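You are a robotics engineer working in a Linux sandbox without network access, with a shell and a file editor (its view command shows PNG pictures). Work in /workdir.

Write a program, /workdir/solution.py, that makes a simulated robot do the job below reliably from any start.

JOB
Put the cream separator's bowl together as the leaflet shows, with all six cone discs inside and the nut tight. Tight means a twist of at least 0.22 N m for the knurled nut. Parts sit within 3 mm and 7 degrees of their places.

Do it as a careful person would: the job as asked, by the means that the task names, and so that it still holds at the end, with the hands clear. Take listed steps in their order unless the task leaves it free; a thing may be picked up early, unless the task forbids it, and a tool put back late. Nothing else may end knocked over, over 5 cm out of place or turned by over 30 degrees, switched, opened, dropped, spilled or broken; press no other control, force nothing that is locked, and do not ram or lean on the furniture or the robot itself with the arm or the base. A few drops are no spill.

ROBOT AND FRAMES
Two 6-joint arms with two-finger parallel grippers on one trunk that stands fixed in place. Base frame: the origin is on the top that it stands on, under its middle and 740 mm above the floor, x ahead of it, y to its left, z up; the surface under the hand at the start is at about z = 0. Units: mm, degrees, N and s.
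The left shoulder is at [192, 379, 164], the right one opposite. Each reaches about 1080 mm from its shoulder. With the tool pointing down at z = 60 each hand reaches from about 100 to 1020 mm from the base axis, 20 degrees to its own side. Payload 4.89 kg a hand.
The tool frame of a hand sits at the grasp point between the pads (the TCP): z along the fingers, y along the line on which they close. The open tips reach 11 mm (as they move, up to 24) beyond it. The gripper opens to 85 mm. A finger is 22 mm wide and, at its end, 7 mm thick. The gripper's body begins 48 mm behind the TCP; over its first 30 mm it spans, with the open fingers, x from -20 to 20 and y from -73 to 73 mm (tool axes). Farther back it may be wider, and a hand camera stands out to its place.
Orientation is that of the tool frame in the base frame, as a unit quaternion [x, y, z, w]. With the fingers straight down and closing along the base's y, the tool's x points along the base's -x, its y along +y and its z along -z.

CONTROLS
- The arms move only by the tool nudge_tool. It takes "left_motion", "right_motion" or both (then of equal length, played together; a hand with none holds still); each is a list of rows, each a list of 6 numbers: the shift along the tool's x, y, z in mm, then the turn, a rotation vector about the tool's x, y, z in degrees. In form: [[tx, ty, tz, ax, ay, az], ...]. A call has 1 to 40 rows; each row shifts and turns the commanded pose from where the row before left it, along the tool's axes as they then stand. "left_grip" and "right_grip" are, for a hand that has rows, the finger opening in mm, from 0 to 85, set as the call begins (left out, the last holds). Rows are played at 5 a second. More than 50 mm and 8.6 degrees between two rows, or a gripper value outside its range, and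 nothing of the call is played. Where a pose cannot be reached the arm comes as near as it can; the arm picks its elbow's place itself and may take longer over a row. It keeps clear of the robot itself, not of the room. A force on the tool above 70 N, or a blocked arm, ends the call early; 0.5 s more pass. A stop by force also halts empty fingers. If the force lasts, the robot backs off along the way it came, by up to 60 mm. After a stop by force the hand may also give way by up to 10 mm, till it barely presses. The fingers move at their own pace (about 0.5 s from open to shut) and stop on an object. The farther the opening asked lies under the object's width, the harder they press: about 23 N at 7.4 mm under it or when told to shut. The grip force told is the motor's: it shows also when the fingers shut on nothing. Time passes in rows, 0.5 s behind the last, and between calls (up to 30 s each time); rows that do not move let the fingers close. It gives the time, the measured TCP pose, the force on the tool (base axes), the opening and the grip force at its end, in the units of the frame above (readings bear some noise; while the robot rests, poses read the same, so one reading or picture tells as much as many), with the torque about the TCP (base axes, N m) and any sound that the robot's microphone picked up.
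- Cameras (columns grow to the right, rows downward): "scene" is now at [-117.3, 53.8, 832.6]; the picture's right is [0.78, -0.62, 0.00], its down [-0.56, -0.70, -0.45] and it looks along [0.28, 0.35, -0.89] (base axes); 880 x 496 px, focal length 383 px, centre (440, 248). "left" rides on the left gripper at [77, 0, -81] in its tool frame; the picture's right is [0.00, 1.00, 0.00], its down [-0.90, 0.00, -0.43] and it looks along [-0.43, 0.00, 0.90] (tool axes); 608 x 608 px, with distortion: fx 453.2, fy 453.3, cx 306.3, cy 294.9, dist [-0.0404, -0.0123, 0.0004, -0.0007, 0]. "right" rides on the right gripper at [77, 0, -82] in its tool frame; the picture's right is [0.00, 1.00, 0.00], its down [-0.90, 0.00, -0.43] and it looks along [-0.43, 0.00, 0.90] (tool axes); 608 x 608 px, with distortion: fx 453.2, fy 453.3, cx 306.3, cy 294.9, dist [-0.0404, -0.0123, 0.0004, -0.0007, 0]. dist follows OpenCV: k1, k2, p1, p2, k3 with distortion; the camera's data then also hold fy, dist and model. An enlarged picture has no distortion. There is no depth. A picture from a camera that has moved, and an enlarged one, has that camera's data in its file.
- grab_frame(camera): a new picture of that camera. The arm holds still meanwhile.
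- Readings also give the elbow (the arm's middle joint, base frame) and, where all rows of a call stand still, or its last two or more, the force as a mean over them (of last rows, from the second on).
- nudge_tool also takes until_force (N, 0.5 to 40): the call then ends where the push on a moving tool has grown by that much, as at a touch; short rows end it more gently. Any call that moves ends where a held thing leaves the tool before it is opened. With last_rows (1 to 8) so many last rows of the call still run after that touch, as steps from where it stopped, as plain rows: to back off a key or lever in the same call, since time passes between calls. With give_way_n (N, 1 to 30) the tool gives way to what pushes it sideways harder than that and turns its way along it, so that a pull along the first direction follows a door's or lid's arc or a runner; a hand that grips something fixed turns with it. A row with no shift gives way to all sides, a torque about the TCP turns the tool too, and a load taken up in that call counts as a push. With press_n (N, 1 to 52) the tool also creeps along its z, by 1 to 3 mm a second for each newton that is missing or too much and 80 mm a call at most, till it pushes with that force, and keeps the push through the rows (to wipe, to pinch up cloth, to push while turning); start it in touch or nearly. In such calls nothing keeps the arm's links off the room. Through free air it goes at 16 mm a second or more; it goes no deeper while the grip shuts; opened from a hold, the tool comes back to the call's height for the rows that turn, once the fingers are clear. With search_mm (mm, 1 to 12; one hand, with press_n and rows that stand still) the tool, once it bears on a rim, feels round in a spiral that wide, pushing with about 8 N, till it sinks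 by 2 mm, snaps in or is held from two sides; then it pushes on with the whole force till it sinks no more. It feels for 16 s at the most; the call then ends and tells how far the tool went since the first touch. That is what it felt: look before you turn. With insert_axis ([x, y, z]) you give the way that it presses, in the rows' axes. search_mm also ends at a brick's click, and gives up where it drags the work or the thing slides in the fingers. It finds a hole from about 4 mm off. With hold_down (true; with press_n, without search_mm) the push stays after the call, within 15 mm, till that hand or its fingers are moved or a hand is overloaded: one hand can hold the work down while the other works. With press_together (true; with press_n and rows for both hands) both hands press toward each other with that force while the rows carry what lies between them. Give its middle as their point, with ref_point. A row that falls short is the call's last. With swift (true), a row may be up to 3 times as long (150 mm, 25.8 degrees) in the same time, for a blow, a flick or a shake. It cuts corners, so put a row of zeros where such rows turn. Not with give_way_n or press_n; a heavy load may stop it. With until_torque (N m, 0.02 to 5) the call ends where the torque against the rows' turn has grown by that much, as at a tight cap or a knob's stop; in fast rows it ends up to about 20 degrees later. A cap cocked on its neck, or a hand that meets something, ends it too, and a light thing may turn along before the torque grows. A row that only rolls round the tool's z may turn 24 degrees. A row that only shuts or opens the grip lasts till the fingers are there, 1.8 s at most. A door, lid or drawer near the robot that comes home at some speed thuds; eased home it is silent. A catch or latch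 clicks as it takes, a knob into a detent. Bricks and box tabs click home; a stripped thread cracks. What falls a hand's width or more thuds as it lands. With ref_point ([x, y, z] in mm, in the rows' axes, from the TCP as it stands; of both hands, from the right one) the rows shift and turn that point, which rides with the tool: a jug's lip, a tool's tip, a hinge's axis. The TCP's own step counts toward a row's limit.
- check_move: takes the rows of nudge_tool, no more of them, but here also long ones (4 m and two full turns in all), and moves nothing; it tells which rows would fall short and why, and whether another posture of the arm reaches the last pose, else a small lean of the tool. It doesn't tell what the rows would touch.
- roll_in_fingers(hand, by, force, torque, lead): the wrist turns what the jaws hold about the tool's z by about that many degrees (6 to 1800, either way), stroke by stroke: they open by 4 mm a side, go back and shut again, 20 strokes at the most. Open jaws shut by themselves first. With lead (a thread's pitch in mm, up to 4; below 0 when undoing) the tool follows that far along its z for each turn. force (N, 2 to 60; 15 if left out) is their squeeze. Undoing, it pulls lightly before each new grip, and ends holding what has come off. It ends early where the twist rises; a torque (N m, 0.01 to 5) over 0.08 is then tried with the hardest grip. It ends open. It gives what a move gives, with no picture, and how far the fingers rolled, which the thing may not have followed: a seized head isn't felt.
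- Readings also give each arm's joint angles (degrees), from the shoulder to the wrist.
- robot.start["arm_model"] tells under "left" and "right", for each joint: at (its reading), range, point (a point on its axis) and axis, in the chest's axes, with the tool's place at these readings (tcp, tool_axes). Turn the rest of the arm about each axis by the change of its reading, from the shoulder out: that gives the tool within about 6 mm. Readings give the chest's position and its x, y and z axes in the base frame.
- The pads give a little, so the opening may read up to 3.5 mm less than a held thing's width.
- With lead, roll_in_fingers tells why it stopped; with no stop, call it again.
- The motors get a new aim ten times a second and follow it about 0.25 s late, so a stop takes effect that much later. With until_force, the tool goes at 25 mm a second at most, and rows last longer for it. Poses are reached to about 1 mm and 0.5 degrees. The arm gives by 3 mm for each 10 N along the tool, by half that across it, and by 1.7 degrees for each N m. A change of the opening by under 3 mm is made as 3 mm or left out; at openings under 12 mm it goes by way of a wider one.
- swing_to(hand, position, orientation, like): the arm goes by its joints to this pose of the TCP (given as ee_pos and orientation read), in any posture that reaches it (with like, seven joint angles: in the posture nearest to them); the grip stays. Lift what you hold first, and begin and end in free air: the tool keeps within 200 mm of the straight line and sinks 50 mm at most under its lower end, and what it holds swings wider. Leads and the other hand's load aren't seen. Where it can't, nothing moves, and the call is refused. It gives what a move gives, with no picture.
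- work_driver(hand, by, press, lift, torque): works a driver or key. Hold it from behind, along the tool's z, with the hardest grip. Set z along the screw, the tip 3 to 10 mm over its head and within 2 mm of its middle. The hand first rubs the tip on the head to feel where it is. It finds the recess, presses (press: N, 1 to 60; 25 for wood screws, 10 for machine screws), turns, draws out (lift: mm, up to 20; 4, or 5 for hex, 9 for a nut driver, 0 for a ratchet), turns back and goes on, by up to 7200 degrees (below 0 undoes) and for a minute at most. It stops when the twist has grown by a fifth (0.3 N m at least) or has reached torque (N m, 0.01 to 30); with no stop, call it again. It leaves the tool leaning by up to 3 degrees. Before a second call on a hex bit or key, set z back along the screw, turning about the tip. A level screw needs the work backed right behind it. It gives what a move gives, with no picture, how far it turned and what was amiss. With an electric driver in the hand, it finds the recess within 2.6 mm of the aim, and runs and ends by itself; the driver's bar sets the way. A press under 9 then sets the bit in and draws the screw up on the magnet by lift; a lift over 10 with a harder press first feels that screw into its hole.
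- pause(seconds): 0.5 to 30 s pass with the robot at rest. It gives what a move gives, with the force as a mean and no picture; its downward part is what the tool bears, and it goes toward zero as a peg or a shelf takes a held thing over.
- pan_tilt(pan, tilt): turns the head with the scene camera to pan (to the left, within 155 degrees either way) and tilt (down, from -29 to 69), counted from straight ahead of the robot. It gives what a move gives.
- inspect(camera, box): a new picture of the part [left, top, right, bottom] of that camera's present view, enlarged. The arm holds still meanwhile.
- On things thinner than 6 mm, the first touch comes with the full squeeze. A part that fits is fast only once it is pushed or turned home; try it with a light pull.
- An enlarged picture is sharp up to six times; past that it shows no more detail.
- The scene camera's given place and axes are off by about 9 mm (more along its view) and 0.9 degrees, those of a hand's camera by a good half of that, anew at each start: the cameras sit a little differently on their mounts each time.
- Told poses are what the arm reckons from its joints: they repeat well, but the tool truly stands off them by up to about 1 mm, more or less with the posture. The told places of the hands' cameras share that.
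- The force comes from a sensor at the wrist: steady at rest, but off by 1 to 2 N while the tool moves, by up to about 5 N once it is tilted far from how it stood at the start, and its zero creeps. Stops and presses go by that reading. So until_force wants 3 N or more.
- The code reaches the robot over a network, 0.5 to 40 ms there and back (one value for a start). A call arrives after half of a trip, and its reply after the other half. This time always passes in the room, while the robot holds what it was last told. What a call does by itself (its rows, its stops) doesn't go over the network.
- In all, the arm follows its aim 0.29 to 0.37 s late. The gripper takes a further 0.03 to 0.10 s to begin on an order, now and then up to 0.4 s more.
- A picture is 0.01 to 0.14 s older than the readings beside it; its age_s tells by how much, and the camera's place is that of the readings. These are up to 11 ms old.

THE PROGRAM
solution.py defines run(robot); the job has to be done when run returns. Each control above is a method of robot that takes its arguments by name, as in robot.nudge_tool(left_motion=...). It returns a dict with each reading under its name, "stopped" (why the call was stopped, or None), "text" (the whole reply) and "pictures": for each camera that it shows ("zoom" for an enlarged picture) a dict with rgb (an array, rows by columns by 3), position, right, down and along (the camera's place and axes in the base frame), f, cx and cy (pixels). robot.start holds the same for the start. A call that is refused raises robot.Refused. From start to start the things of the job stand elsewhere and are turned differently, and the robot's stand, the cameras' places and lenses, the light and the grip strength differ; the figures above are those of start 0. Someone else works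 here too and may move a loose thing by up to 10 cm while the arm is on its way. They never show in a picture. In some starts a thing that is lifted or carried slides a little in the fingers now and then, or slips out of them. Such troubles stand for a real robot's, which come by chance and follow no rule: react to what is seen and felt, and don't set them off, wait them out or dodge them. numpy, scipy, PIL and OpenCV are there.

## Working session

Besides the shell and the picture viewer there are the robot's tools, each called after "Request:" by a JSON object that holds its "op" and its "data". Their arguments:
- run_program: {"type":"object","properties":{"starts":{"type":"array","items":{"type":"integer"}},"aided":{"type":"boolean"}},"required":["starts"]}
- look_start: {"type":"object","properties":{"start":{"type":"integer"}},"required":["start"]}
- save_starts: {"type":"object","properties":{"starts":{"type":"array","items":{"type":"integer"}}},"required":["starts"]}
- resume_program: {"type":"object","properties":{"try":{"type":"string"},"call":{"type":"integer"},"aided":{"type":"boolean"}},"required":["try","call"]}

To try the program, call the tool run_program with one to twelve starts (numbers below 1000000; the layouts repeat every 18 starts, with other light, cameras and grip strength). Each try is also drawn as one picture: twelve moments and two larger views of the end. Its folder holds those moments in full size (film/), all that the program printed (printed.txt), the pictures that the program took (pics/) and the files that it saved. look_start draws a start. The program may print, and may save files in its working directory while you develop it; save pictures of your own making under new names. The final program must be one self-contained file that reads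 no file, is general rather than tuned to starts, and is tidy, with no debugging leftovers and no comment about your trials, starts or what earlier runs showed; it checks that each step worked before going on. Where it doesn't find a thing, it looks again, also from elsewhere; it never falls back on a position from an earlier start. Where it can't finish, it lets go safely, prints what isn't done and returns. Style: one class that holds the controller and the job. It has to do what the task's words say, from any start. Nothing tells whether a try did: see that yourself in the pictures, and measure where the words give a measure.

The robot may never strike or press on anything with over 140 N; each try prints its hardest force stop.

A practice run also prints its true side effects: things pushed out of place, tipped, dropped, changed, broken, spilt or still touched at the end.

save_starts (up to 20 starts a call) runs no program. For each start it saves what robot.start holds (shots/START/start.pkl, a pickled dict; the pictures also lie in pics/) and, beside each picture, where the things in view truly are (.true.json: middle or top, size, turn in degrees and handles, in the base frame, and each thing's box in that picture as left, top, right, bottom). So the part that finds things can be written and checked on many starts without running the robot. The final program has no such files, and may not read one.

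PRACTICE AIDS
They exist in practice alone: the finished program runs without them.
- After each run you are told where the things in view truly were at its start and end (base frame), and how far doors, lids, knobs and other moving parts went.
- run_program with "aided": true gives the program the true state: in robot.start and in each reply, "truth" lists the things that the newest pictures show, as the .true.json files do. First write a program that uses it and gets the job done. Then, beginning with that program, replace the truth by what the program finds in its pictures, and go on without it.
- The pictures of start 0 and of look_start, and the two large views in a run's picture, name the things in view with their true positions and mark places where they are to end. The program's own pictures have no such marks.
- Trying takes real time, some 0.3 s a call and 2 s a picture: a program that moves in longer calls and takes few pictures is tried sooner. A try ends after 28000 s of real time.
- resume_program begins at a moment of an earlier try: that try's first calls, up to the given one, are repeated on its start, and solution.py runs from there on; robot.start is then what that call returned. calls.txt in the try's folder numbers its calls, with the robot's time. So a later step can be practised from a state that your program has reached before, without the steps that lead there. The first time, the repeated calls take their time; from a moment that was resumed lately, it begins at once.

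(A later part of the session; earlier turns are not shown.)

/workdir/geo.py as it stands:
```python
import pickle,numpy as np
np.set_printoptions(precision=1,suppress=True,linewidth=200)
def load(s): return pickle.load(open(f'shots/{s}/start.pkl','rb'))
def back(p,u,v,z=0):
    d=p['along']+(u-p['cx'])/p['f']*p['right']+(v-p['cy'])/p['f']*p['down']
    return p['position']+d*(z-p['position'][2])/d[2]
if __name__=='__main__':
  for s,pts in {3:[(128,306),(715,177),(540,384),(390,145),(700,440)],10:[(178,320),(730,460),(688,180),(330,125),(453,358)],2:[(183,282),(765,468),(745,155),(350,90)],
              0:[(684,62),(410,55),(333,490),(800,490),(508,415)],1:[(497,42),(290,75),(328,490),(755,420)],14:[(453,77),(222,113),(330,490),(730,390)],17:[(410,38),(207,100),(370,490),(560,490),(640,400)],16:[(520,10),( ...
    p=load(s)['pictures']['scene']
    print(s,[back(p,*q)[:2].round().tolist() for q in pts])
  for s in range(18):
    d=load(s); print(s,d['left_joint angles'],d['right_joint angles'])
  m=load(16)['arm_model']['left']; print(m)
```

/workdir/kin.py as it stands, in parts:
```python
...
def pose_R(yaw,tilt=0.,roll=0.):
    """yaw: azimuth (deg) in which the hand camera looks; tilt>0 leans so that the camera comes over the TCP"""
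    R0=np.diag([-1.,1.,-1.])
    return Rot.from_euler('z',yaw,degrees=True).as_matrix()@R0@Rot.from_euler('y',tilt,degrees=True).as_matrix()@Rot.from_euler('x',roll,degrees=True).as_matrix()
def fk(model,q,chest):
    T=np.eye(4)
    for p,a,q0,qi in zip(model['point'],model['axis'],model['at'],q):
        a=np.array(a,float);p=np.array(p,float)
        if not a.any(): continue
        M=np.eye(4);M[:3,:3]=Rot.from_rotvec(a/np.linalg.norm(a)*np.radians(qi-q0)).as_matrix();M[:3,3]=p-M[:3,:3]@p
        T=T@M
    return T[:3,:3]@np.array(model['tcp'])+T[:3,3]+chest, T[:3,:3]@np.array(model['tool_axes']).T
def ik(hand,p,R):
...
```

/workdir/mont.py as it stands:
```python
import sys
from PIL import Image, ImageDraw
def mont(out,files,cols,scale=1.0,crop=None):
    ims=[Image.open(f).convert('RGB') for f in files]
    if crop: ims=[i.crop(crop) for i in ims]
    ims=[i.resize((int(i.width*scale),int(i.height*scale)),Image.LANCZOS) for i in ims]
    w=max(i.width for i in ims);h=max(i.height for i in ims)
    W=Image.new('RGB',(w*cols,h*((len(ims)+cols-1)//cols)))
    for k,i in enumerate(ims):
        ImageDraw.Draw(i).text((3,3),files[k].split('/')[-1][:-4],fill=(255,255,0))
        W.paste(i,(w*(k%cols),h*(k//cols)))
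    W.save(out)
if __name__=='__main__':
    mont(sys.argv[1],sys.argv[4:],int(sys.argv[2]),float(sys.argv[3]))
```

```bash
cd /workdir; cat > dev.py <<'E'
import numpy as np, time
from scipy.spatial.transform import Rotation as Rot
from kin import *
np.set_printoptions(precision=2,suppress=True,linewidth=200)
class D:
    def __init__(s,robot):
        s.r=robot; s.last=robot.start; s.n=0; s.truth={}
        s.take(robot.start)
    def take(s,r):
        if 'left_ee_pos' in r: s.last=r
        if 'truth' in r: s.T=r['truth']
        return r
    def things(s,name): return [t for t in s.T if name in t['name']]
    def pose(s,h): return np.array(s.last[h+'_ee_pos'],float),Rot.from_quat(s.last[h+'_orientation']).as_matrix()
    def rows(s,p,R,p1,R1,step=40,turn=8):
        rv=Rot.from_matrix(R.T@R1).as_rotvec()
        n=int(max(1,np.ceil(np.linalg.norm(p1-p)/step),np.ceil(np.degrees(np.linalg.norm(rv))/turn)))
        out=[]
        for i in range(n):
            Ri=R@Rot.from_rotvec(rv*i/n).as_matrix()
            out.append([*(Ri.T@(p1-p)/n),*np.degrees(rv/n)])
        return [[float(x) for x in r] for r in out]
    def go(s,h,p1,R1=None,step=40,turn=8,grip=None,say=True,**kw):
        p,R=s.pose(h); p1=np.array(p1,float)
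        if R1 is None: R1=R
        rows=s.rows(p,R,p1,R1,step,turn)
        while rows:
            a={h+'_motion':rows[:40]}; rows=rows[40:]
            if grip is not None: a[h+'_grip']=grip
            r=s.take(s.r.nudge_tool(**a,**kw))
            if r['stopped']: break
        if say: s.say(h,p1,R1,r)
        return r
    def say(s,h,p1,R1,r):
        p,R=s.pose(h)
        print(f"t={r['time_s']} {h} at {p} err {p-p1} {np.degrees(Rot.from_matrix(R1.T@R).as_rotvec())} F{r[h+'_force']} T{r[h+'_wrist_torque']} w{r[h+'_gripper_width']} g{r[h+'_grip_force']} stop={r['stopped']}", [l for l in r['text'].split('\n') if not l.startswith(('left_','right_','chest','head','time_s'))])
    def grip(s,h,w,n=1):
        p,R=s.pose(h)
        r=s.take(s.r.nudge_tool(**{h+'_motion':[[0]*6]*n,h+'_grip':w})); s.say(h,p,R,r); return r
    def aim(s,h,target,yaw,tilt,dist,off=0):
        R=pose_R(yaw,tilt); al=R@np.array([-np.sin(np.radians(25.56-off)),0,np.cos(np.radians(25.56-off))])
        return np.array(target)-al*dist-R@[77,0,-81],R
    def zoom(s,h,target,radius):
        p,R=s.pose(h); c=p+R@[77,0,-81]; v=R.T@(np.array(target)-c)
        x,y,z=v[1],v@[-.902,0,-.4315],v@[-.4315,0,.902]
        u,w=306+453*x/z,295+453*y/z; k=max(51,453*radius/z)
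        b=[int(max(0,u-k)),int(max(0,w-k)),int(min(608,u+k)),int(min(608,w+k))]
        return s.take(s.r.inspect(camera=h,box=b))
E
cat > solution.py <<'E'
import sys,os,time
sys.path.insert(0,'/workdir')
from dev import *
def run(robot):
    print(os.getcwd())
    d=D(robot)
    T={t['name']:t for t in robot.start['truth']}
    r=d.go('right',[400,0,330],pose_R(0)); print(r['text']); print(r.keys(), r['pictures'].keys())
    d.go('left',[250,800,330],pose_R(0))
    for name,yaw in (('separator bowl base',120),('disc carrier',110),('top disc',110),('sealing ring',90),('bowl hood',90),('knurled nut',120),('cone disc',90)):
        t=T[name] if name!='cone disc' else [x for x in robot.start['truth'] if x['name']==name][2]
        c=np.array(t['centre'])
        for tilt,dist in ((25,260),(-20,260)):
            p,R=d.aim('right',c,yaw,tilt,dist)
            if p[2]<130:
                p,R=d.aim('right',c,yaw,tilt,dist+(130-p[2])*1.45)
            print(name,ik('right',p,R))
            d.go('right',p,R)
            r=d.zoom('right',c,max(t['size'])*0.62)
            print({k:v for k,v in r['pictures']['zoom'].items() if k!='rgb'}, r['pictures']['zoom']['rgb'].shape)
    r=robot.grab_frame(camera='scene'); print(r['text'])
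    robot.grab_frame(camera='right')
    d.go('right',[300,0,300],pose_R(90))
    d.go('right',[350,-20,200],pose_R(170,-35))
    robot.grab_frame(camera='right')
    robot.grab_frame(camera='scene')
E
```

```text
(no output)
```

Request:
{"op": "run_program", "data": {"starts": [3], "aided": true}}

```text
start 3: the program ran to its end; ended at 39 s after 36 calls; force stops 0; side effects: none; picture: runs/004_start3/film.png
truly, at the start (base frame, mm): separator bowl base middle [238.0, 136.0, 52.0], turned 96.0 degrees; cone disc middle [224.0, 264.0, 36.0], turned -90.0 degrees; cone disc middle [224.0, 360.0, 36.0], turned -79.0 degrees; cone disc middle [320.0, 264.0, 36.0], turned -57.0 degrees; cone disc middle [320.0, 360.0, 36.0], turned -46.0 degrees; disc carrier middle [101.0, 195.0, 25.0], turned 62.0 degrees; top disc middle [179.0, -138.0, 17.0], turned -10.0 degrees; sealing ring middle [340.0, 10.0, 17.0], turned -90.0 degrees; bowl hood middle [358.0, -210.0, 36.0], turned -169.0 degrees; knurled nut middle [82.0, 104.0, 8.0], turned 124.0 degrees; leaflet middle [589.0, 153.0, 133.0], turned -83.0 degrees
truly, at the end (base frame, mm): separator bowl base middle [238.0, 136.0, 52.0], turned 96.0 degrees; cone disc middle [224.0, 264.0, 36.0], turned -90.0 degrees; cone disc middle [224.0, 360.0, 36.0], turned -79.0 degrees; cone disc middle [320.0, 264.0, 36.0], turned -57.0 degrees; cone disc middle [320.0, 360.0, 36.0], turned -46.0 degrees; disc carrier middle [101.0, 195.0, 25.0], turned 62.0 degrees; top disc middle [179.0, -138.0, 17.0], turned -10.0 degrees; sealing ring middle [340.0, 10.0, 17.0], turned -90.0 degrees; bowl hood middle [358.0, -210.0, 36.0], turned -169.0 degrees; knurled nut middle [82.0, 104.0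, 8.0], turned 124.0 degrees; leaflet middle [589.0, 153.0, 133.0], turned -83.0 degrees
105.07 -35.26]
t=27.5 right at [ 65.3 132.4 161.6] err [-0.19 -0.19 -0.44] [0.08 0.14 0.13] F[0.0, 1.3, 1.0] T[-0.13, 0.08, -0.1] w85.3 g0.1 stop=None ["right joints allow a turn about the tool's z of: [210.0, -140.0]"]
{'position': array([ 82.5, 101.4, 268. ]), 'right': array([-0.87, -0.5 , -0.  ]), 'down': array([-0.5 ,  0.87,  0.01]), 'along': array([-0.  ,  0.01, -1.  ]), 'f': 2697.1, 'cx': 305.7, 'cy': 303.3, 'age_s': 0.082} (608, 608, 3)
knurled nut [ 54.37  -5.97   0.   132.6  135.17  71.85 -64.26]
t=29.5 right at [125.6  30.2 140.7] err [0.81 0.31 0.44] [-0.18 -0.11 -0.02] F[0.8, -0.5, -0.5] T[0.08, 0.09, 0.06] w85.3 g0.0 stop=None ["right joints allow a turn about the tool's z of: [240.0, -110.0]"]
{'position': array([175.5, -56.9, 190.8]), 'right': array([-0.86, -0.5 ,  0.  ]), 'down': array([-0.35,  0.61,  0.71]), 'along': array([-0.36,  0.62, -0.7 ]), 'f': 2699.4, 'cx': 305.7, 'cy': 309.3, 'age_s': 0.093} (608, 608, 3)
cone disc [ 63.42  61.37   0.    16.82  55.55 100.9  -24.39]
t=32.0 right at [298.1 267.4 183.3] err [-21.9  -29.61  -6.74] [ 0.15 -5.03 -3.29] F[0.2, 0.5, 0.4] T[-0.03, 0.07, -0.05] w85.3 g0.1 stop=None ['right hand out of reach, approached as far as the arm can: row 9 (row 9: the arm would meet the other arm; short by 37.0 mm and 6.0 degrees)', "right joints allow a turn about the tool's z of: [10.0, -90.0]"]
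{'position': array([302.3, 222.3, 286.2]), 'right': array([-1.  , -0.06,  0.02]), 'down': array([-0.05,  0.99,  0.1 ]), 'along': array([-0.03,  0.1 , -1.  ]), 'f': 2050.1, 'cx': 509.6, 'cy': 178.5, 'age_s': 0.105} (608, 608, 3)
cone disc [ 49.83  17.59   0.   103.14 136.26  77.25 -38.43]
t=33.9 right at [320.3 178.2 169.3] err [ 0.3  -0.22  1.04] [-0.01  0.13 -0.08] F[0.1, -0.2, -0.4] T[0.05, 0.0, 0.04] w85.3 g0.0 stop=None ["right joints allow a turn about the tool's z of: [210.0, -130.0]"]
{'position': array([320.3,  77.8, 219.6]), 'right': array([-1., -0., -0.]), 'down': array([-0.  ,  0.7 ,  0.71]), 'along': array([-0.  ,  0.71, -0.7 ]), 'f': 2116.3, 'cx': 307.3, 'cy': 308.0, 'age_s': 0.106} (608, 608, 3)
taken
t=36.0 right at [300.1   0.1 299.7] err [ 0.1  0.1 -0.3] [-0.08 -0.24 -0.  ] F[0.1, 0.4, -0.2] T[-0.06, 0.03, -0.01] w85.3 g0.1 stop=None ["right joints allow a turn about the tool's z of: [220.0, -130.0]"]
t=38.9 right at [350.  -20.5 200.5] err [ 0.  -0.5  0.5] [-0.06  0.06 -0.12] F[-0.1, -1.0, -0.3] T[0.19, -0.03, -0.04] w85.3 g0.0 stop=None ["right joints allow a turn about the tool's z of: [320.0, -20.0]"]
```

```bash
cd /workdir; grep -v "^{'pos" runs/004_start3/printed.txt | cut -c1-260 | head -50; ls runs/004_start3/pics | grep png | tr '\n' ' '; python3 mont.py pics/m.png 4 0.8 $(ls runs/004_start3/pics/*zoom.png | head -8); python3 mont.py pics/m2.png 3 0.8 $(ls runs/004_start3/pics/*zoom.png | tail -6)
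```

```text
/workdir/runs/004_start3
t=1.7 right at [399.5  -0.2 330.4] err [-0.5 -0.2  0.4] [ 0.11 -0.23  0.11] F[0.5, 0.7, -0.3] T[-0.09, 0.08, -0.01] w85.3 g0.0 stop=None ["right joints allow a turn about the tool's z of: [130.0, -210.0]"]
time_s: 1.7
left_ee_pos: [298.7, 773.0, 334.0]
left_orientation: [-0.001, 1.0, -0.001, 0.0]
left_force: [0.1, -0.1, -0.1]
left_wrist_torque: [0.02, 0.01, 0.0]
left_gripper_width: 85.3
left_grip_force: 0.1
left_joint angles: [-74.2, -11.8, 0.0, 102.4, 90.5, 90.0, -74.2]
left_elbow: [43.1, 333.8, 580.0]
right_ee_pos: [399.5, -0.2, 330.4]
right_orientation: [0.001, 1.0, -0.001, 0.002]
right_force: [0.5, 0.7, -0.3]
right_wrist_torque: [-0.09, 0.08, -0.01]
right_gripper_width: 85.3
right_grip_force: 0.0
right_joint angles: [36.7, 4.2, 0.0, 88.1, 92.4, 90.2, 36.8]
right_elbow: [81.0, -396.0, 588.0]
right joints allow a turn about the tool's z of: [130.0, -210.0]
chest position: [-0.1, -0.1, 163.9]
chest axes: [[1.0, 0.0, 0.0], [0.0, 1.0, 0.0], [0.0, 0.0, 1.0]]
head pan, tilt: [16.6, 63.0]
dict_keys(['stopped', 'text', 'time_s', 'left_ee_pos', 'left_orientation', 'left_force', 'left_wrist_torque', 'left_gripper_width', 'left_grip_force', 'left_joint angles', 'left_elbow', 'right_ee_pos', 'right_orientation', 'right_force', 'right_wrist_torque', 
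t=2.8 left at [249.9 800.3 330.3] err [-0.1  0.3  0.3] [ 0.11 -0.11 -0.11] F[0.3, 0.2, -0.2] T[0.0, 0.06, -0.01] w85.3 g0.1 stop=None ["left joints allow a turn about the tool's z of: [90.0, -250.0]"]
separator bowl base [ 69.36  26.76   0.    76.47  86.76 109.07 -47.85]
t=5.9 right at [270.3 119.2 241.3] err [ 48.81 -45.39  35.26] [-7.18 -4.35 32.58] F[-0.1, 0.7, 0.2] T[-0.1, 0.02, -0.06] w85.3 g0.0 stop=None ['right hand out of reach, approached as far as the arm can: row 12 (row 12: the arm would meet the other arm; short b
separator bowl base [ 41.44   2.98   0.   115.   122.12  70.41 -77.85]
t=8.0 right at [281.   61.9 184.4] err [0.21 0.01 0.14] [ 0.29 -0.25  0.06] F[0.4, -0.1, -0.4] T[0.04, 0.02, 0.08] w85.3 g0.1 stop=None ["right joints allow a turn about the tool's z of: [250.0, -90.0]"]
disc carrier [ 80.    36.31   0.    64.08  78.4  102.2  -27.62]
t=10.2 right at [ 89.  225.  178.4] err [-0.71 -1.02 -0.64] [ 0.05  0.29 -0.52] F[0.2, 1.3, 0.6] T[-0.13, 0.08, -0.1] w85.3 g0.1 stop=None ["right joints allow a turn about the tool's z of: [180.0, -140.0]"]
disc carrier [ 61.16   4.12   0.   121.18 138.77  75.08 -47.07]
t=12.1 right at [130.  114.  157.1] err [-0.27 -0.58 -0.16] [ 0.16 -0.17  0.45] F[0.4, -0.2, -0.5] T[0.06, 0.05, 0.06] w85.3 g0.1 stop=None ["right joints allow a turn about the tool's z of: [220.0, -120.0]"]
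top disc [ 61.11  -7.8    0.   122.75  97.91 108.57 -46.09]
t=14.1 right at [ 168.7 -106.6  172.9] err [0.99 0.38 1.86] [-0.09 -0.08 -0.36] F[-0.7, 0.8, 0.4] T[-0.13, -0.02, -0.04] w85.3 g0.1 stop=None ["right joints allow a turn about the tool's z of: [220.0, -120.0]"]
top disc [  -3.38  -48.47    0.    146.51   89.82   71.7  -114.7 ]
t=16.0 right at [ 206.1 -214.9  149.4] err [-2.17  3.52  0.14] [0.35 1.38 0.22] F[-0.1, -0.3, -0.2] T[0.05, -0.04, 0.03] w85.3 g0.1 stop=None ["right hand out of reach, approached as far as the arm can: row 6 (row 6: the arm would meet the robot's body; short 
sealing ring [ 51.39  21.33   0.    88.86  90.17 105.29 -35.9 ]
t=18.4 right at [338.9  43.8 169.5] err [-1.1   0.79 -1.54] [ 0.19  0.32 -0.12] F[-0.5, 0.8, 0.3] T[-0.08, -0.04, -0.03] w85.3 g0.0 stop=None ["right joints allow a turn about the tool's z of: [210.0, -140.0]"]
sealing ring [ 22.59  -8.59   0.   132.98 132.35  71.59 -66.11]
t=20.3 right at [340.  -75.8 149.3] err [ 0.   -0.22  0.04] [-0.19 -0.2  -0.13] F[0.1, 0.0, 0.0] T[-0.03, 0.01, 0.04] w85.3 g0.1 stop=None ["right joints allow a turn about the tool's z of: [240.0, -100.0]"]
bowl hood [ 32.12  -2.85   0.   116.15  99.38 110.97 -55.29]
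t=22.2 right at [ 357.7 -176.8  190.9] err [-0.3   0.19  0.86] [-0.04  0.    0.16] F[-0.4, 1.2, 0.1] T[-0.16, 0.01, -0.02] w85.3 g0.0 stop=None ["right joints allow a turn about the tool's z of: [230.0, -120.0]"]
bowl hood [ -18.49  -27.9     0.    137.65  103.17   71.07 -109.59]
t=24.2 right at [ 358.4 -295.3  168. ] err [ 0.4   0.28 -0.26] [-0.01  0.13 -0.08] F[0.5, 0.2, 0.2] T[-0.03, 0.04, 0.05] w85.3 g0.0 stop=None ["right joints allow a turn about the tool's z of: [280.0, -60.0]"]
knurled nut [ 82.04  23.3    0.    87.39  90.5  105.07 -35.26]
t=27.5 right at [ 65.3 132.4 161.6] err [-0.19 -0.19 -0.44] [0.08 0.14 0.13] F[0.0, 1.3, 1.0] T[-0.13, 0.08, -0.1] w85.3 g0.1 stop=None ["right joints allow a turn about the tool's z of: [210.0, -140.0]"]
knurled nut [ 54.37  -5.97   0.   132.6  135.17  71.85 -64.26]
t=29.5 right at [125.6  30.2 140.7] err [0.81 0.31 0.44] [-0.18 -0.11 -0.02] F[0.8, -0.5, -0.5] T[0.08, 0.09, 0.06] w85.3 g0.0 stop=None ["right joints allow a turn about the tool's z of: [240.0, -110.0]"]
cone disc [ 63.42  61.37   0.    16.82  55.55 100.9  -24.39]
000_left.png 000_right.png 000_scene.png 005_zoom.png 007_zoom.png 009_zoom.png 012_zoom.png 014_zoom.png 016_zoom.png 019_zoom.png 021_zoom.png 023_zoom.png 026_zoom.png 028_zoom.png 031_zoom.png 033_zoom.png 035_zoom.png 036_scene.png 037_right.png 040_right.png 041_scene.png 
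```

View /workdir/pics/m.png

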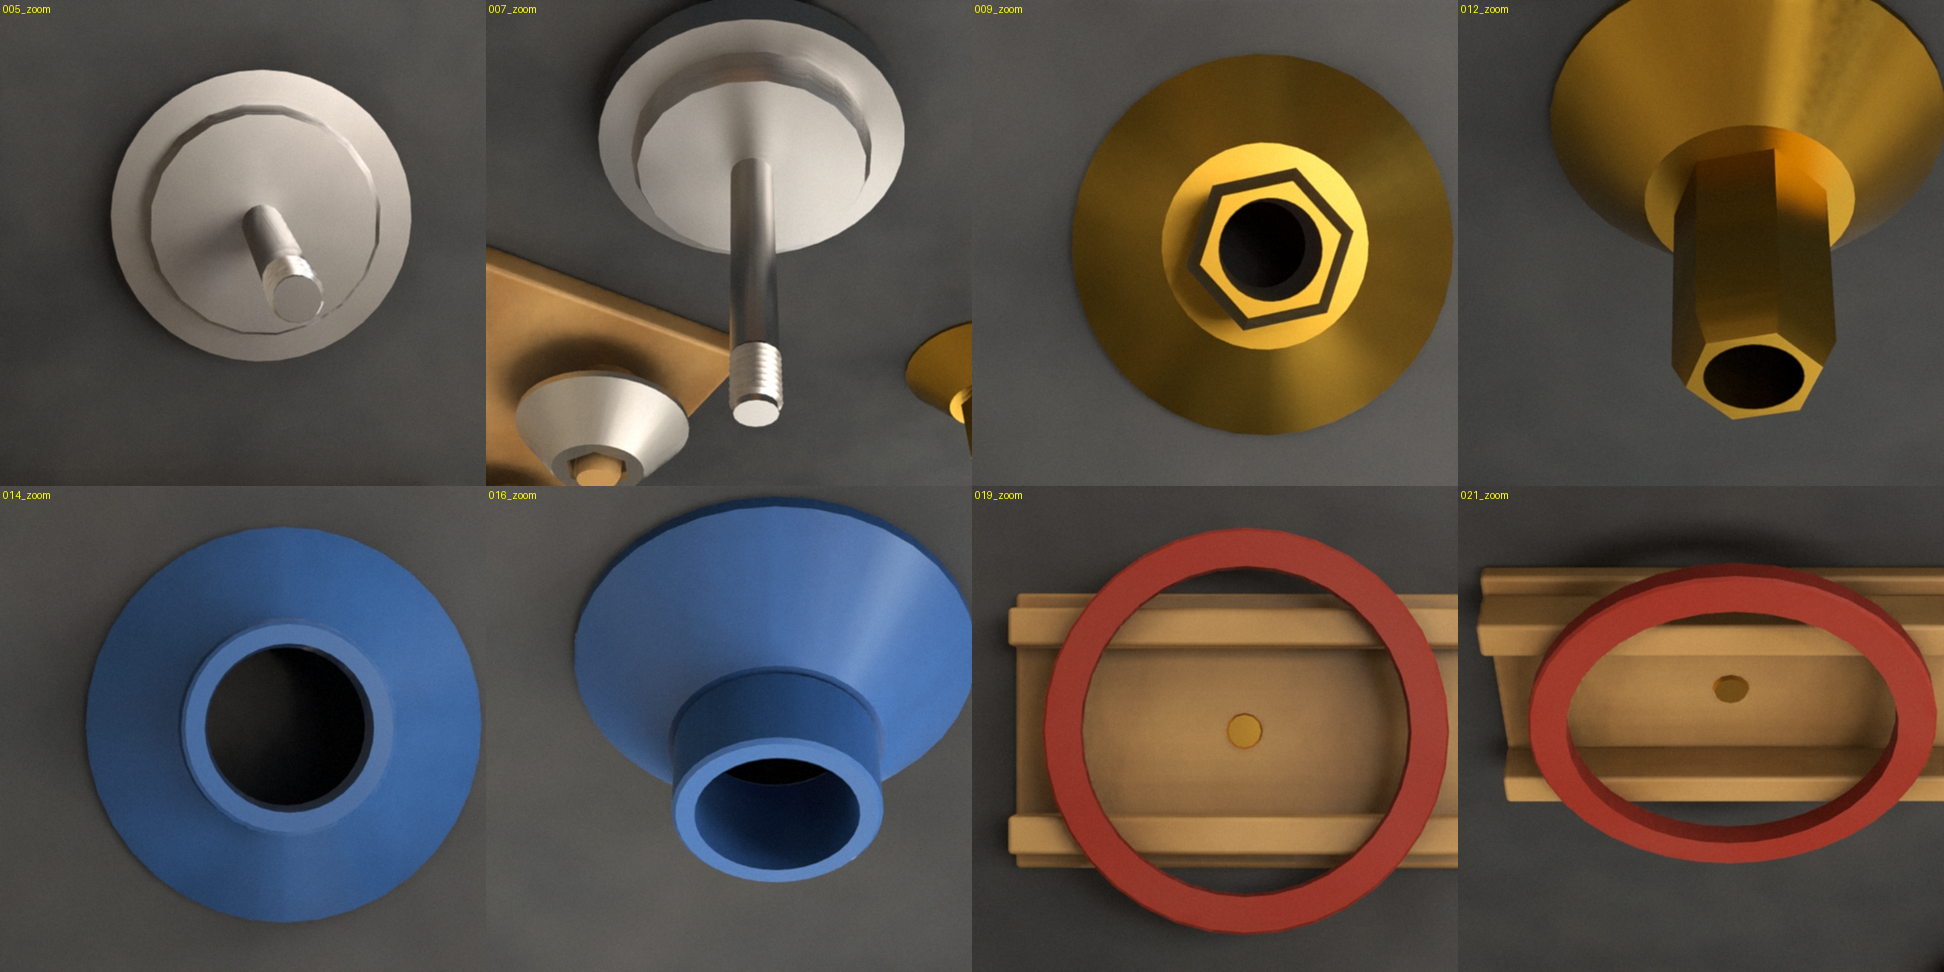

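View /workdir/pics/m2.png

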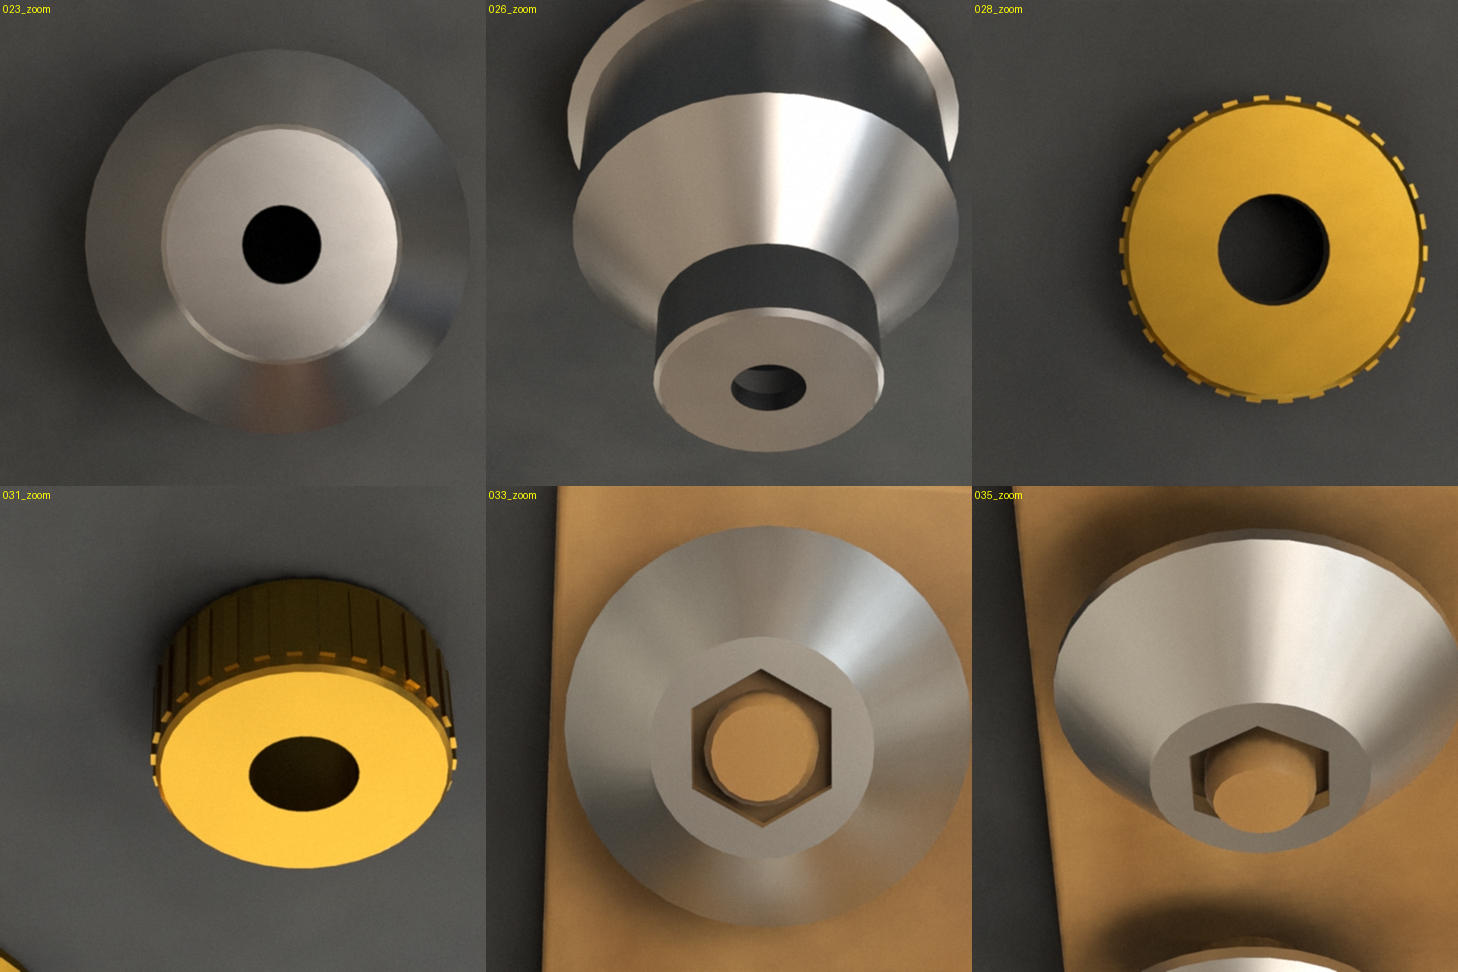

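```bash
cd /workdir; python3 mont.py pics/m.png 2 1 runs/004_start3/pics/{036_scene,037_right,041_scene,040_right}.png
```

```text
(no output)
```

View /workdir/pics/m.png

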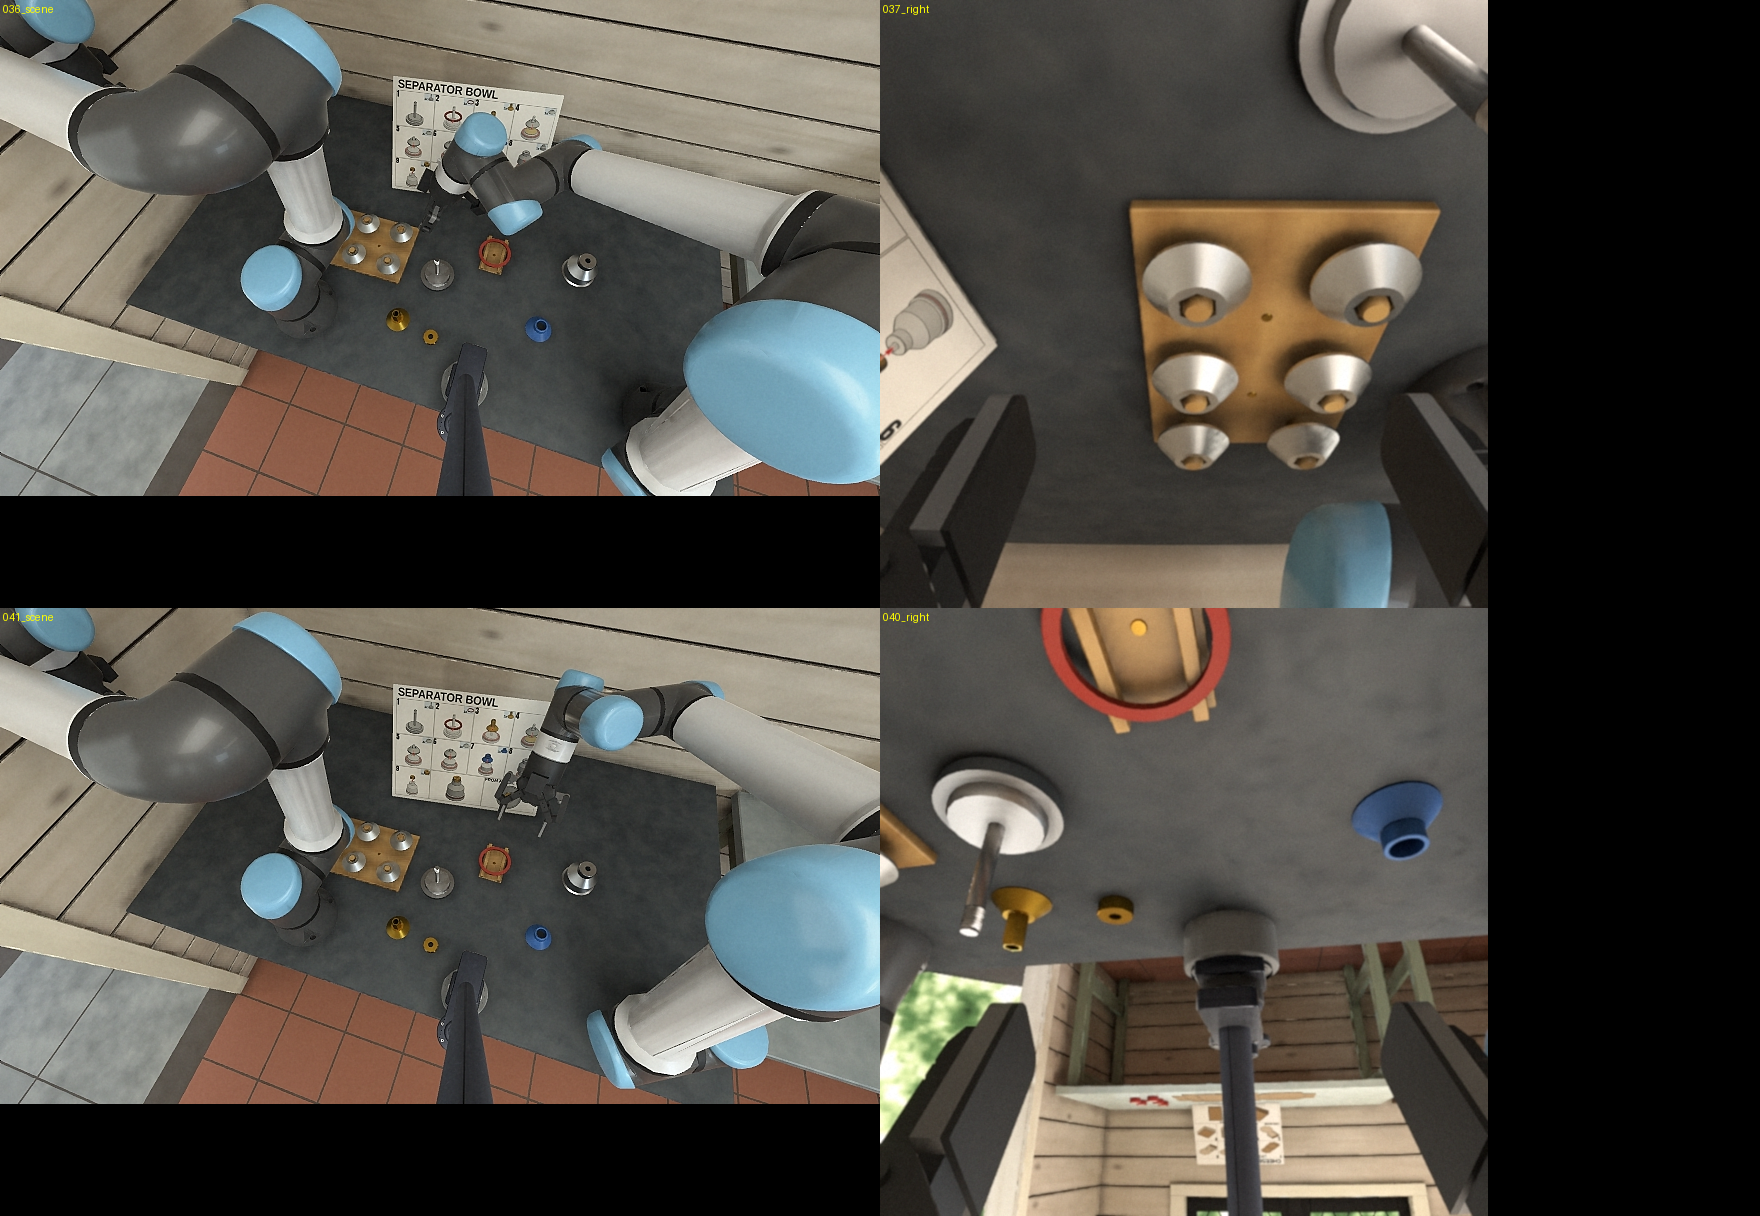

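```bash
cd /workdir; python3 - <<'E'
from geo import *
np.set_printoptions(precision=4)
A=[]
for s in range(18):
    d=load(s)
    for h in('left','right'):
        p=d['pictures'][h];m=d['arm_model'][h];R=np.array(m['tool_axes']).T
        A.append(np.r_[R.T@(p['position']-np.array(d[h+'_ee_pos'])),R.T@p['right'],R.T@p['along']])
    print(s,[round(p[k],1) for k in('f','fy','cx','cy')],p['dist'],d['pictures']['left']['f'], d['right_gripper_width'])
A=np.array(A);print(A.mean(0),A.std(0))
E
cat runs/004_start3/pics/009_zoom.json
```

```text
0 [453.2, 453.3, 306.3, 294.9] [-0.0404 -0.0123  0.0004 -0.0007  0.    ] 453.2 85.1
1 [453.2, 453.3, 306.3, 294.9] [-0.0404 -0.0123  0.0004 -0.0007  0.    ] 453.2 85.2
2 [453.2, 453.3, 306.3, 294.9] [-0.0404 -0.0123  0.0004 -0.0007  0.    ] 453.2 85.1
3 [453.2, 453.3, 306.3, 294.9] [-0.0404 -0.0123  0.0004 -0.0007  0.    ] 453.2 85.3
4 [453.2, 453.3, 306.3, 294.9] [-0.0404 -0.0123  0.0004 -0.0007  0.    ] 453.2 85.3
5 [453.2, 453.3, 306.3, 294.9] [-0.0404 -0.0123  0.0004 -0.0007  0.    ] 453.2 85.0
6 [453.2, 453.3, 306.3, 294.9] [-0.0404 -0.0123  0.0004 -0.0007  0.    ] 453.2 85.2
7 [453.2, 453.3, 306.3, 294.9] [-0.0404 -0.0123  0.0004 -0.0007  0.    ] 453.2 85.2
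8 [453.2, 453.3, 306.3, 294.9] [-0.0404 -0.0123  0.0004 -0.0007  0.    ] 453.2 85.1
9 [453.2, 453.3, 306.3, 294.9] [-0.0404 -0.0123  0.0004 -0.0007  0.    ] 453.2 85.1
10 [453.2, 453.3, 306.3, 294.9] [-0.0404 -0.0123  0.0004 -0.0007  0.    ] 453.2 85.1
11 [453.2, 453.3, 306.3, 294.9] [-0.0404 -0.0123  0.0004 -0.0007  0.    ] 453.2 85.2
12 [453.2, 453.3, 306.3, 294.9] [-0.0404 -0.0123  0.0004 -0.0007  0.    ] 453.2 85.2
13 [453.2, 453.3, 306.3, 294.9] [-0.0404 -0.0123  0.0004 -0.0007  0.    ] 453.2 85.2
14 [453.2, 453.3, 306.3, 294.9] [-0.0404 -0.0123  0.0004 -0.0007  0.    ] 453.2 85.1
15 [453.2, 453.3, 306.3, 294.9] [-0.0404 -0.0123  0.0004 -0.0007  0.    ] 453.2 85.1
16 [453.2, 453.3, 306.3, 294.9] [-0.0404 -0.0123  0.0004 -0.0007  0.    ] 453.2 85.2
17 [453.2, 453.3, 306.3, 294.9] [-0.0404 -0.0123  0.0004 -0.0007  0.    ] 453.2 85.3
[ 76.7882   0.0424 -81.2357   0.0002   1.      -0.      -0.4303   0.0001   0.9027] [0.6753 0.7505 0.6472 0.0007 0.     0.0007 0.0006 0.0007 0.0003]
{"position": [101.1, 192.1, 284.9], "right": [-0.9368, -0.3501, 0.0027], "down": [-0.3501, 0.9368, 0.0042], "along": [-0.004, 0.003, -1.0], "f": 2256.0, "cx": 317.7, "cy": 293.4, "age_s": 0.102}
```

```bash
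cd /workdir; cat > meas.py <<'E'
import json,numpy as np,cv2
from scipy.optimize import least_squares
from scipy.ndimage import map_coordinates,gaussian_filter
from scipy.spatial.transform import Rotation as Rot
np.set_printoptions(precision=2,suppress=True,linewidth=200)
def load(f):
    j=json.load(open(f+'.json'));j['rgb']=cv2.imread(f+'.png')[:,:,::-1].copy()
    j['A']=np.array([j['right'],j['down'],j['along']]);j['C']=np.array(j['position']);return j
def proj(v,P,cal=np.zeros(6)):
    q=((P-v['C'])@v['A'].T-cal[:3])@Rot.from_rotvec(np.radians(cal[3:])).as_matrix()
    return q[:,:2]/q[:,2:]*v['f']+[v['cx'],v['cy']]-0.5
def rect(v,c,z,R=50,res=0.125,cal=np.zeros(6)):
    g=np.arange(-R,R,res);X,Y=np.meshgrid(g,-g);P=np.stack([X+c[0],Y+c[1],0*X+z],-1).reshape(-1,3)
    uv=proj(v,P,cal).reshape(len(g),len(g),2).astype(np.float32)
    return cv2.remap(v['rgb'],uv[...,0],uv[...,1],cv2.INTER_LINEAR)
def tri(items):
    A=np.zeros((3,3));b=np.zeros(3)
    for v,(u,w) in items:
        d=v['A'].T@[(u-v['cx'])/v['f'],(w-v['cy'])/v['f'],1];d/=np.linalg.norm(d);M=np.eye(3)-np.outer(d,d);A+=M;b+=M@v['C']
    return np.linalg.solve(A,b)
if __name__=='__main__':
    V={k:load(f'runs/004_start3/pics/{k:03d}_zoom') for k in(5,7,9,12,14,16,19,21,23,26,28,31,33,35)}
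    m=lambda x,y,i,j:((x-486*i)/.8,(y-486*j)/.8)
    def circ(name,a,ca,ra,b,cb):
        P=tri([(V[a],ca),(V[b],cb)]);z=(P-V[a]['C'])@V[a]['A'][2];print(name,P,'r',round(ra/.8*z/V[a]['f'],2))
    circ('spindle top',5,m(297,298,0,0),24.5,7,m(756,413,1,0))
    circ('plate',5,m(261,215,0,0),150,7,m(751.5,143,1,0))
    circ('boss top',5,m(263,222,0,0),112.5,7,m(751.5,170,1,0))
    circ('carrier bore',9,m(1270.5,249,2,0),52,12,m(1754,376,3,0))
    circ('carrier flat',9,m(1265,245,2,0),103,12,m(1750,202,3,0))
    circ('top in',14,m(289.5,728,0,1),84,16,m(777,815,1,1))
    circ('top out',14,m(289.5,728,0,1),104,16,m(777,815,1,1))
    circ('ring out',19,m(1246,730,2,1),202,21,m(1733,735,3,1))
    circ('ring in',19,m(1246,730,2,1),164,21,m(1733,735,3,1))
    circ('hood hole',23,m(282,244,0,0),39.5,26,m(768.5,388,1,0))
    circ('hood top',23,m(282,244,0,0),115,26,m(768.5,388,1,0))
    circ('nut hole',28,m(1273.5,249,2,0),56,31,m(304,774,0,1))
    circ('nut top',28,m(1273.5,249,2,0),145,31,m(304,774,0,1))
    circ('disc top',33,m(762,747,1,1),111,35,m(1260,780,2,1))
    circ('disc hex',33,m(762,747,1,1),70,35,m(1260,780,2,1))
E
python3 meas.py
```

```text
spindle top [228.91 137.83 101.3 ] r 5.41
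plate [227.84 138.41   1.31] r 46.55
boss top [228.4  137.95  14.61] r 33.57
carrier bore [ 94.06 192.52  49.56] r 6.78
carrier flat [ 94.06 192.31  16.42] r 15.32
top in [ 172.67 -141.25   34.91] r 12.02
top out [ 172.67 -141.25   34.91] r 14.88
ring out [332.97   9.4   18.25] r 43.36
ring in [332.97   9.4   18.25] r 35.2
hood hole [ 350.71 -210.99   73.77] r 6.91
hood top [ 350.71 -210.99   73.77] r 20.12
nut hole [ 75.68 100.42  15.15] r 6.56
nut top [ 75.68 100.42  15.15] r 16.99
disc top [313.95 264.    46.34] r 16.41
disc hex [313.95 264.    46.34] r 10.35
```

```bash
cd /workdir; grep dict_keys runs/004_start3/printed.txt | cut -c250-
cat > solution.py <<'E'
import sys,os,time,re
sys.path.insert(0,'/workdir')
from dev import *
def run(robot):
    d=D(robot)
    M=robot.start['arm_model'];ch=np.array(robot.start['chest position'])
    def jgo(h,q1,n=30):
        q0=np.array(d.last[h+'_joint angles']);p,R=d.pose(h);rows=[]
        for t in np.linspace(0,1,n+1)[1:]:
            p1,R1=fk(M[h],q0+(np.array(q1)-q0)*t,ch);rows+=d.rows(p,R,p1,R1,49,8.5);p,R=p1,R1
        while rows:
            r=d.take(robot.nudge_tool(**{h+'_motion':rows[:40]}));rows=rows[40:]
        d.say(h,p,R,r);print(d.last[h+'_joint angles'])
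    p,R=d.pose('right');d.go('right',p+[0,0,120])
    q=robot.start['left_joint angles']
    jgo('left',[q[0],-12,0,30,18,90,0],15)
    jgo('left',[-160,-12,0,30,18,90,0],15)
    q=robot.start['right_joint angles']
    jgo('right',[q[0],-12,0,30,18,90,0],15)
    for pan,tilt in((0,69),(60,60),(-60,60),(0,0),(70,0),(-70,0)):
        r=d.take(robot.pan_tilt(pan=pan,tilt=tilt));print(r['time_s'],r['pictures'].keys())
        if 'scene' not in r['pictures']: robot.grab_frame(camera='scene')
    t=time.time()
    d.go('right',[380,-50,400],pose_R(40))
    p,R=d.pose('right')
    for r_ in (330,300,280,260,240,220,200):
        for z in (30,60,150):
            a=np.radians(50);tgt=np.array([60+r_*np.cos(a),-420+r_*np.sin(a),z])
            rows=d.rows(p,R,tgt+[0,0,150],pose_R(20),100,30)+d.rows(tgt+[0,0,150],pose_R(20),tgt,pose_R(20),100,30)
            c=robot.check_move(right_motion=rows)
            print(r_,z,ik('right',tgt,pose_R(20)),c['text'])
    print(c.keys(),time.time()-t)
E
```

```text
t_torque', 'right_gripper_width', 'right_grip_force', 'right_joint angles', 'right_elbow', "right joints allow a turn about the tool's z of", 'chest position', 'chest axes', 'head pan, tilt', 'truth', 'pictures']) dict_keys([])
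```

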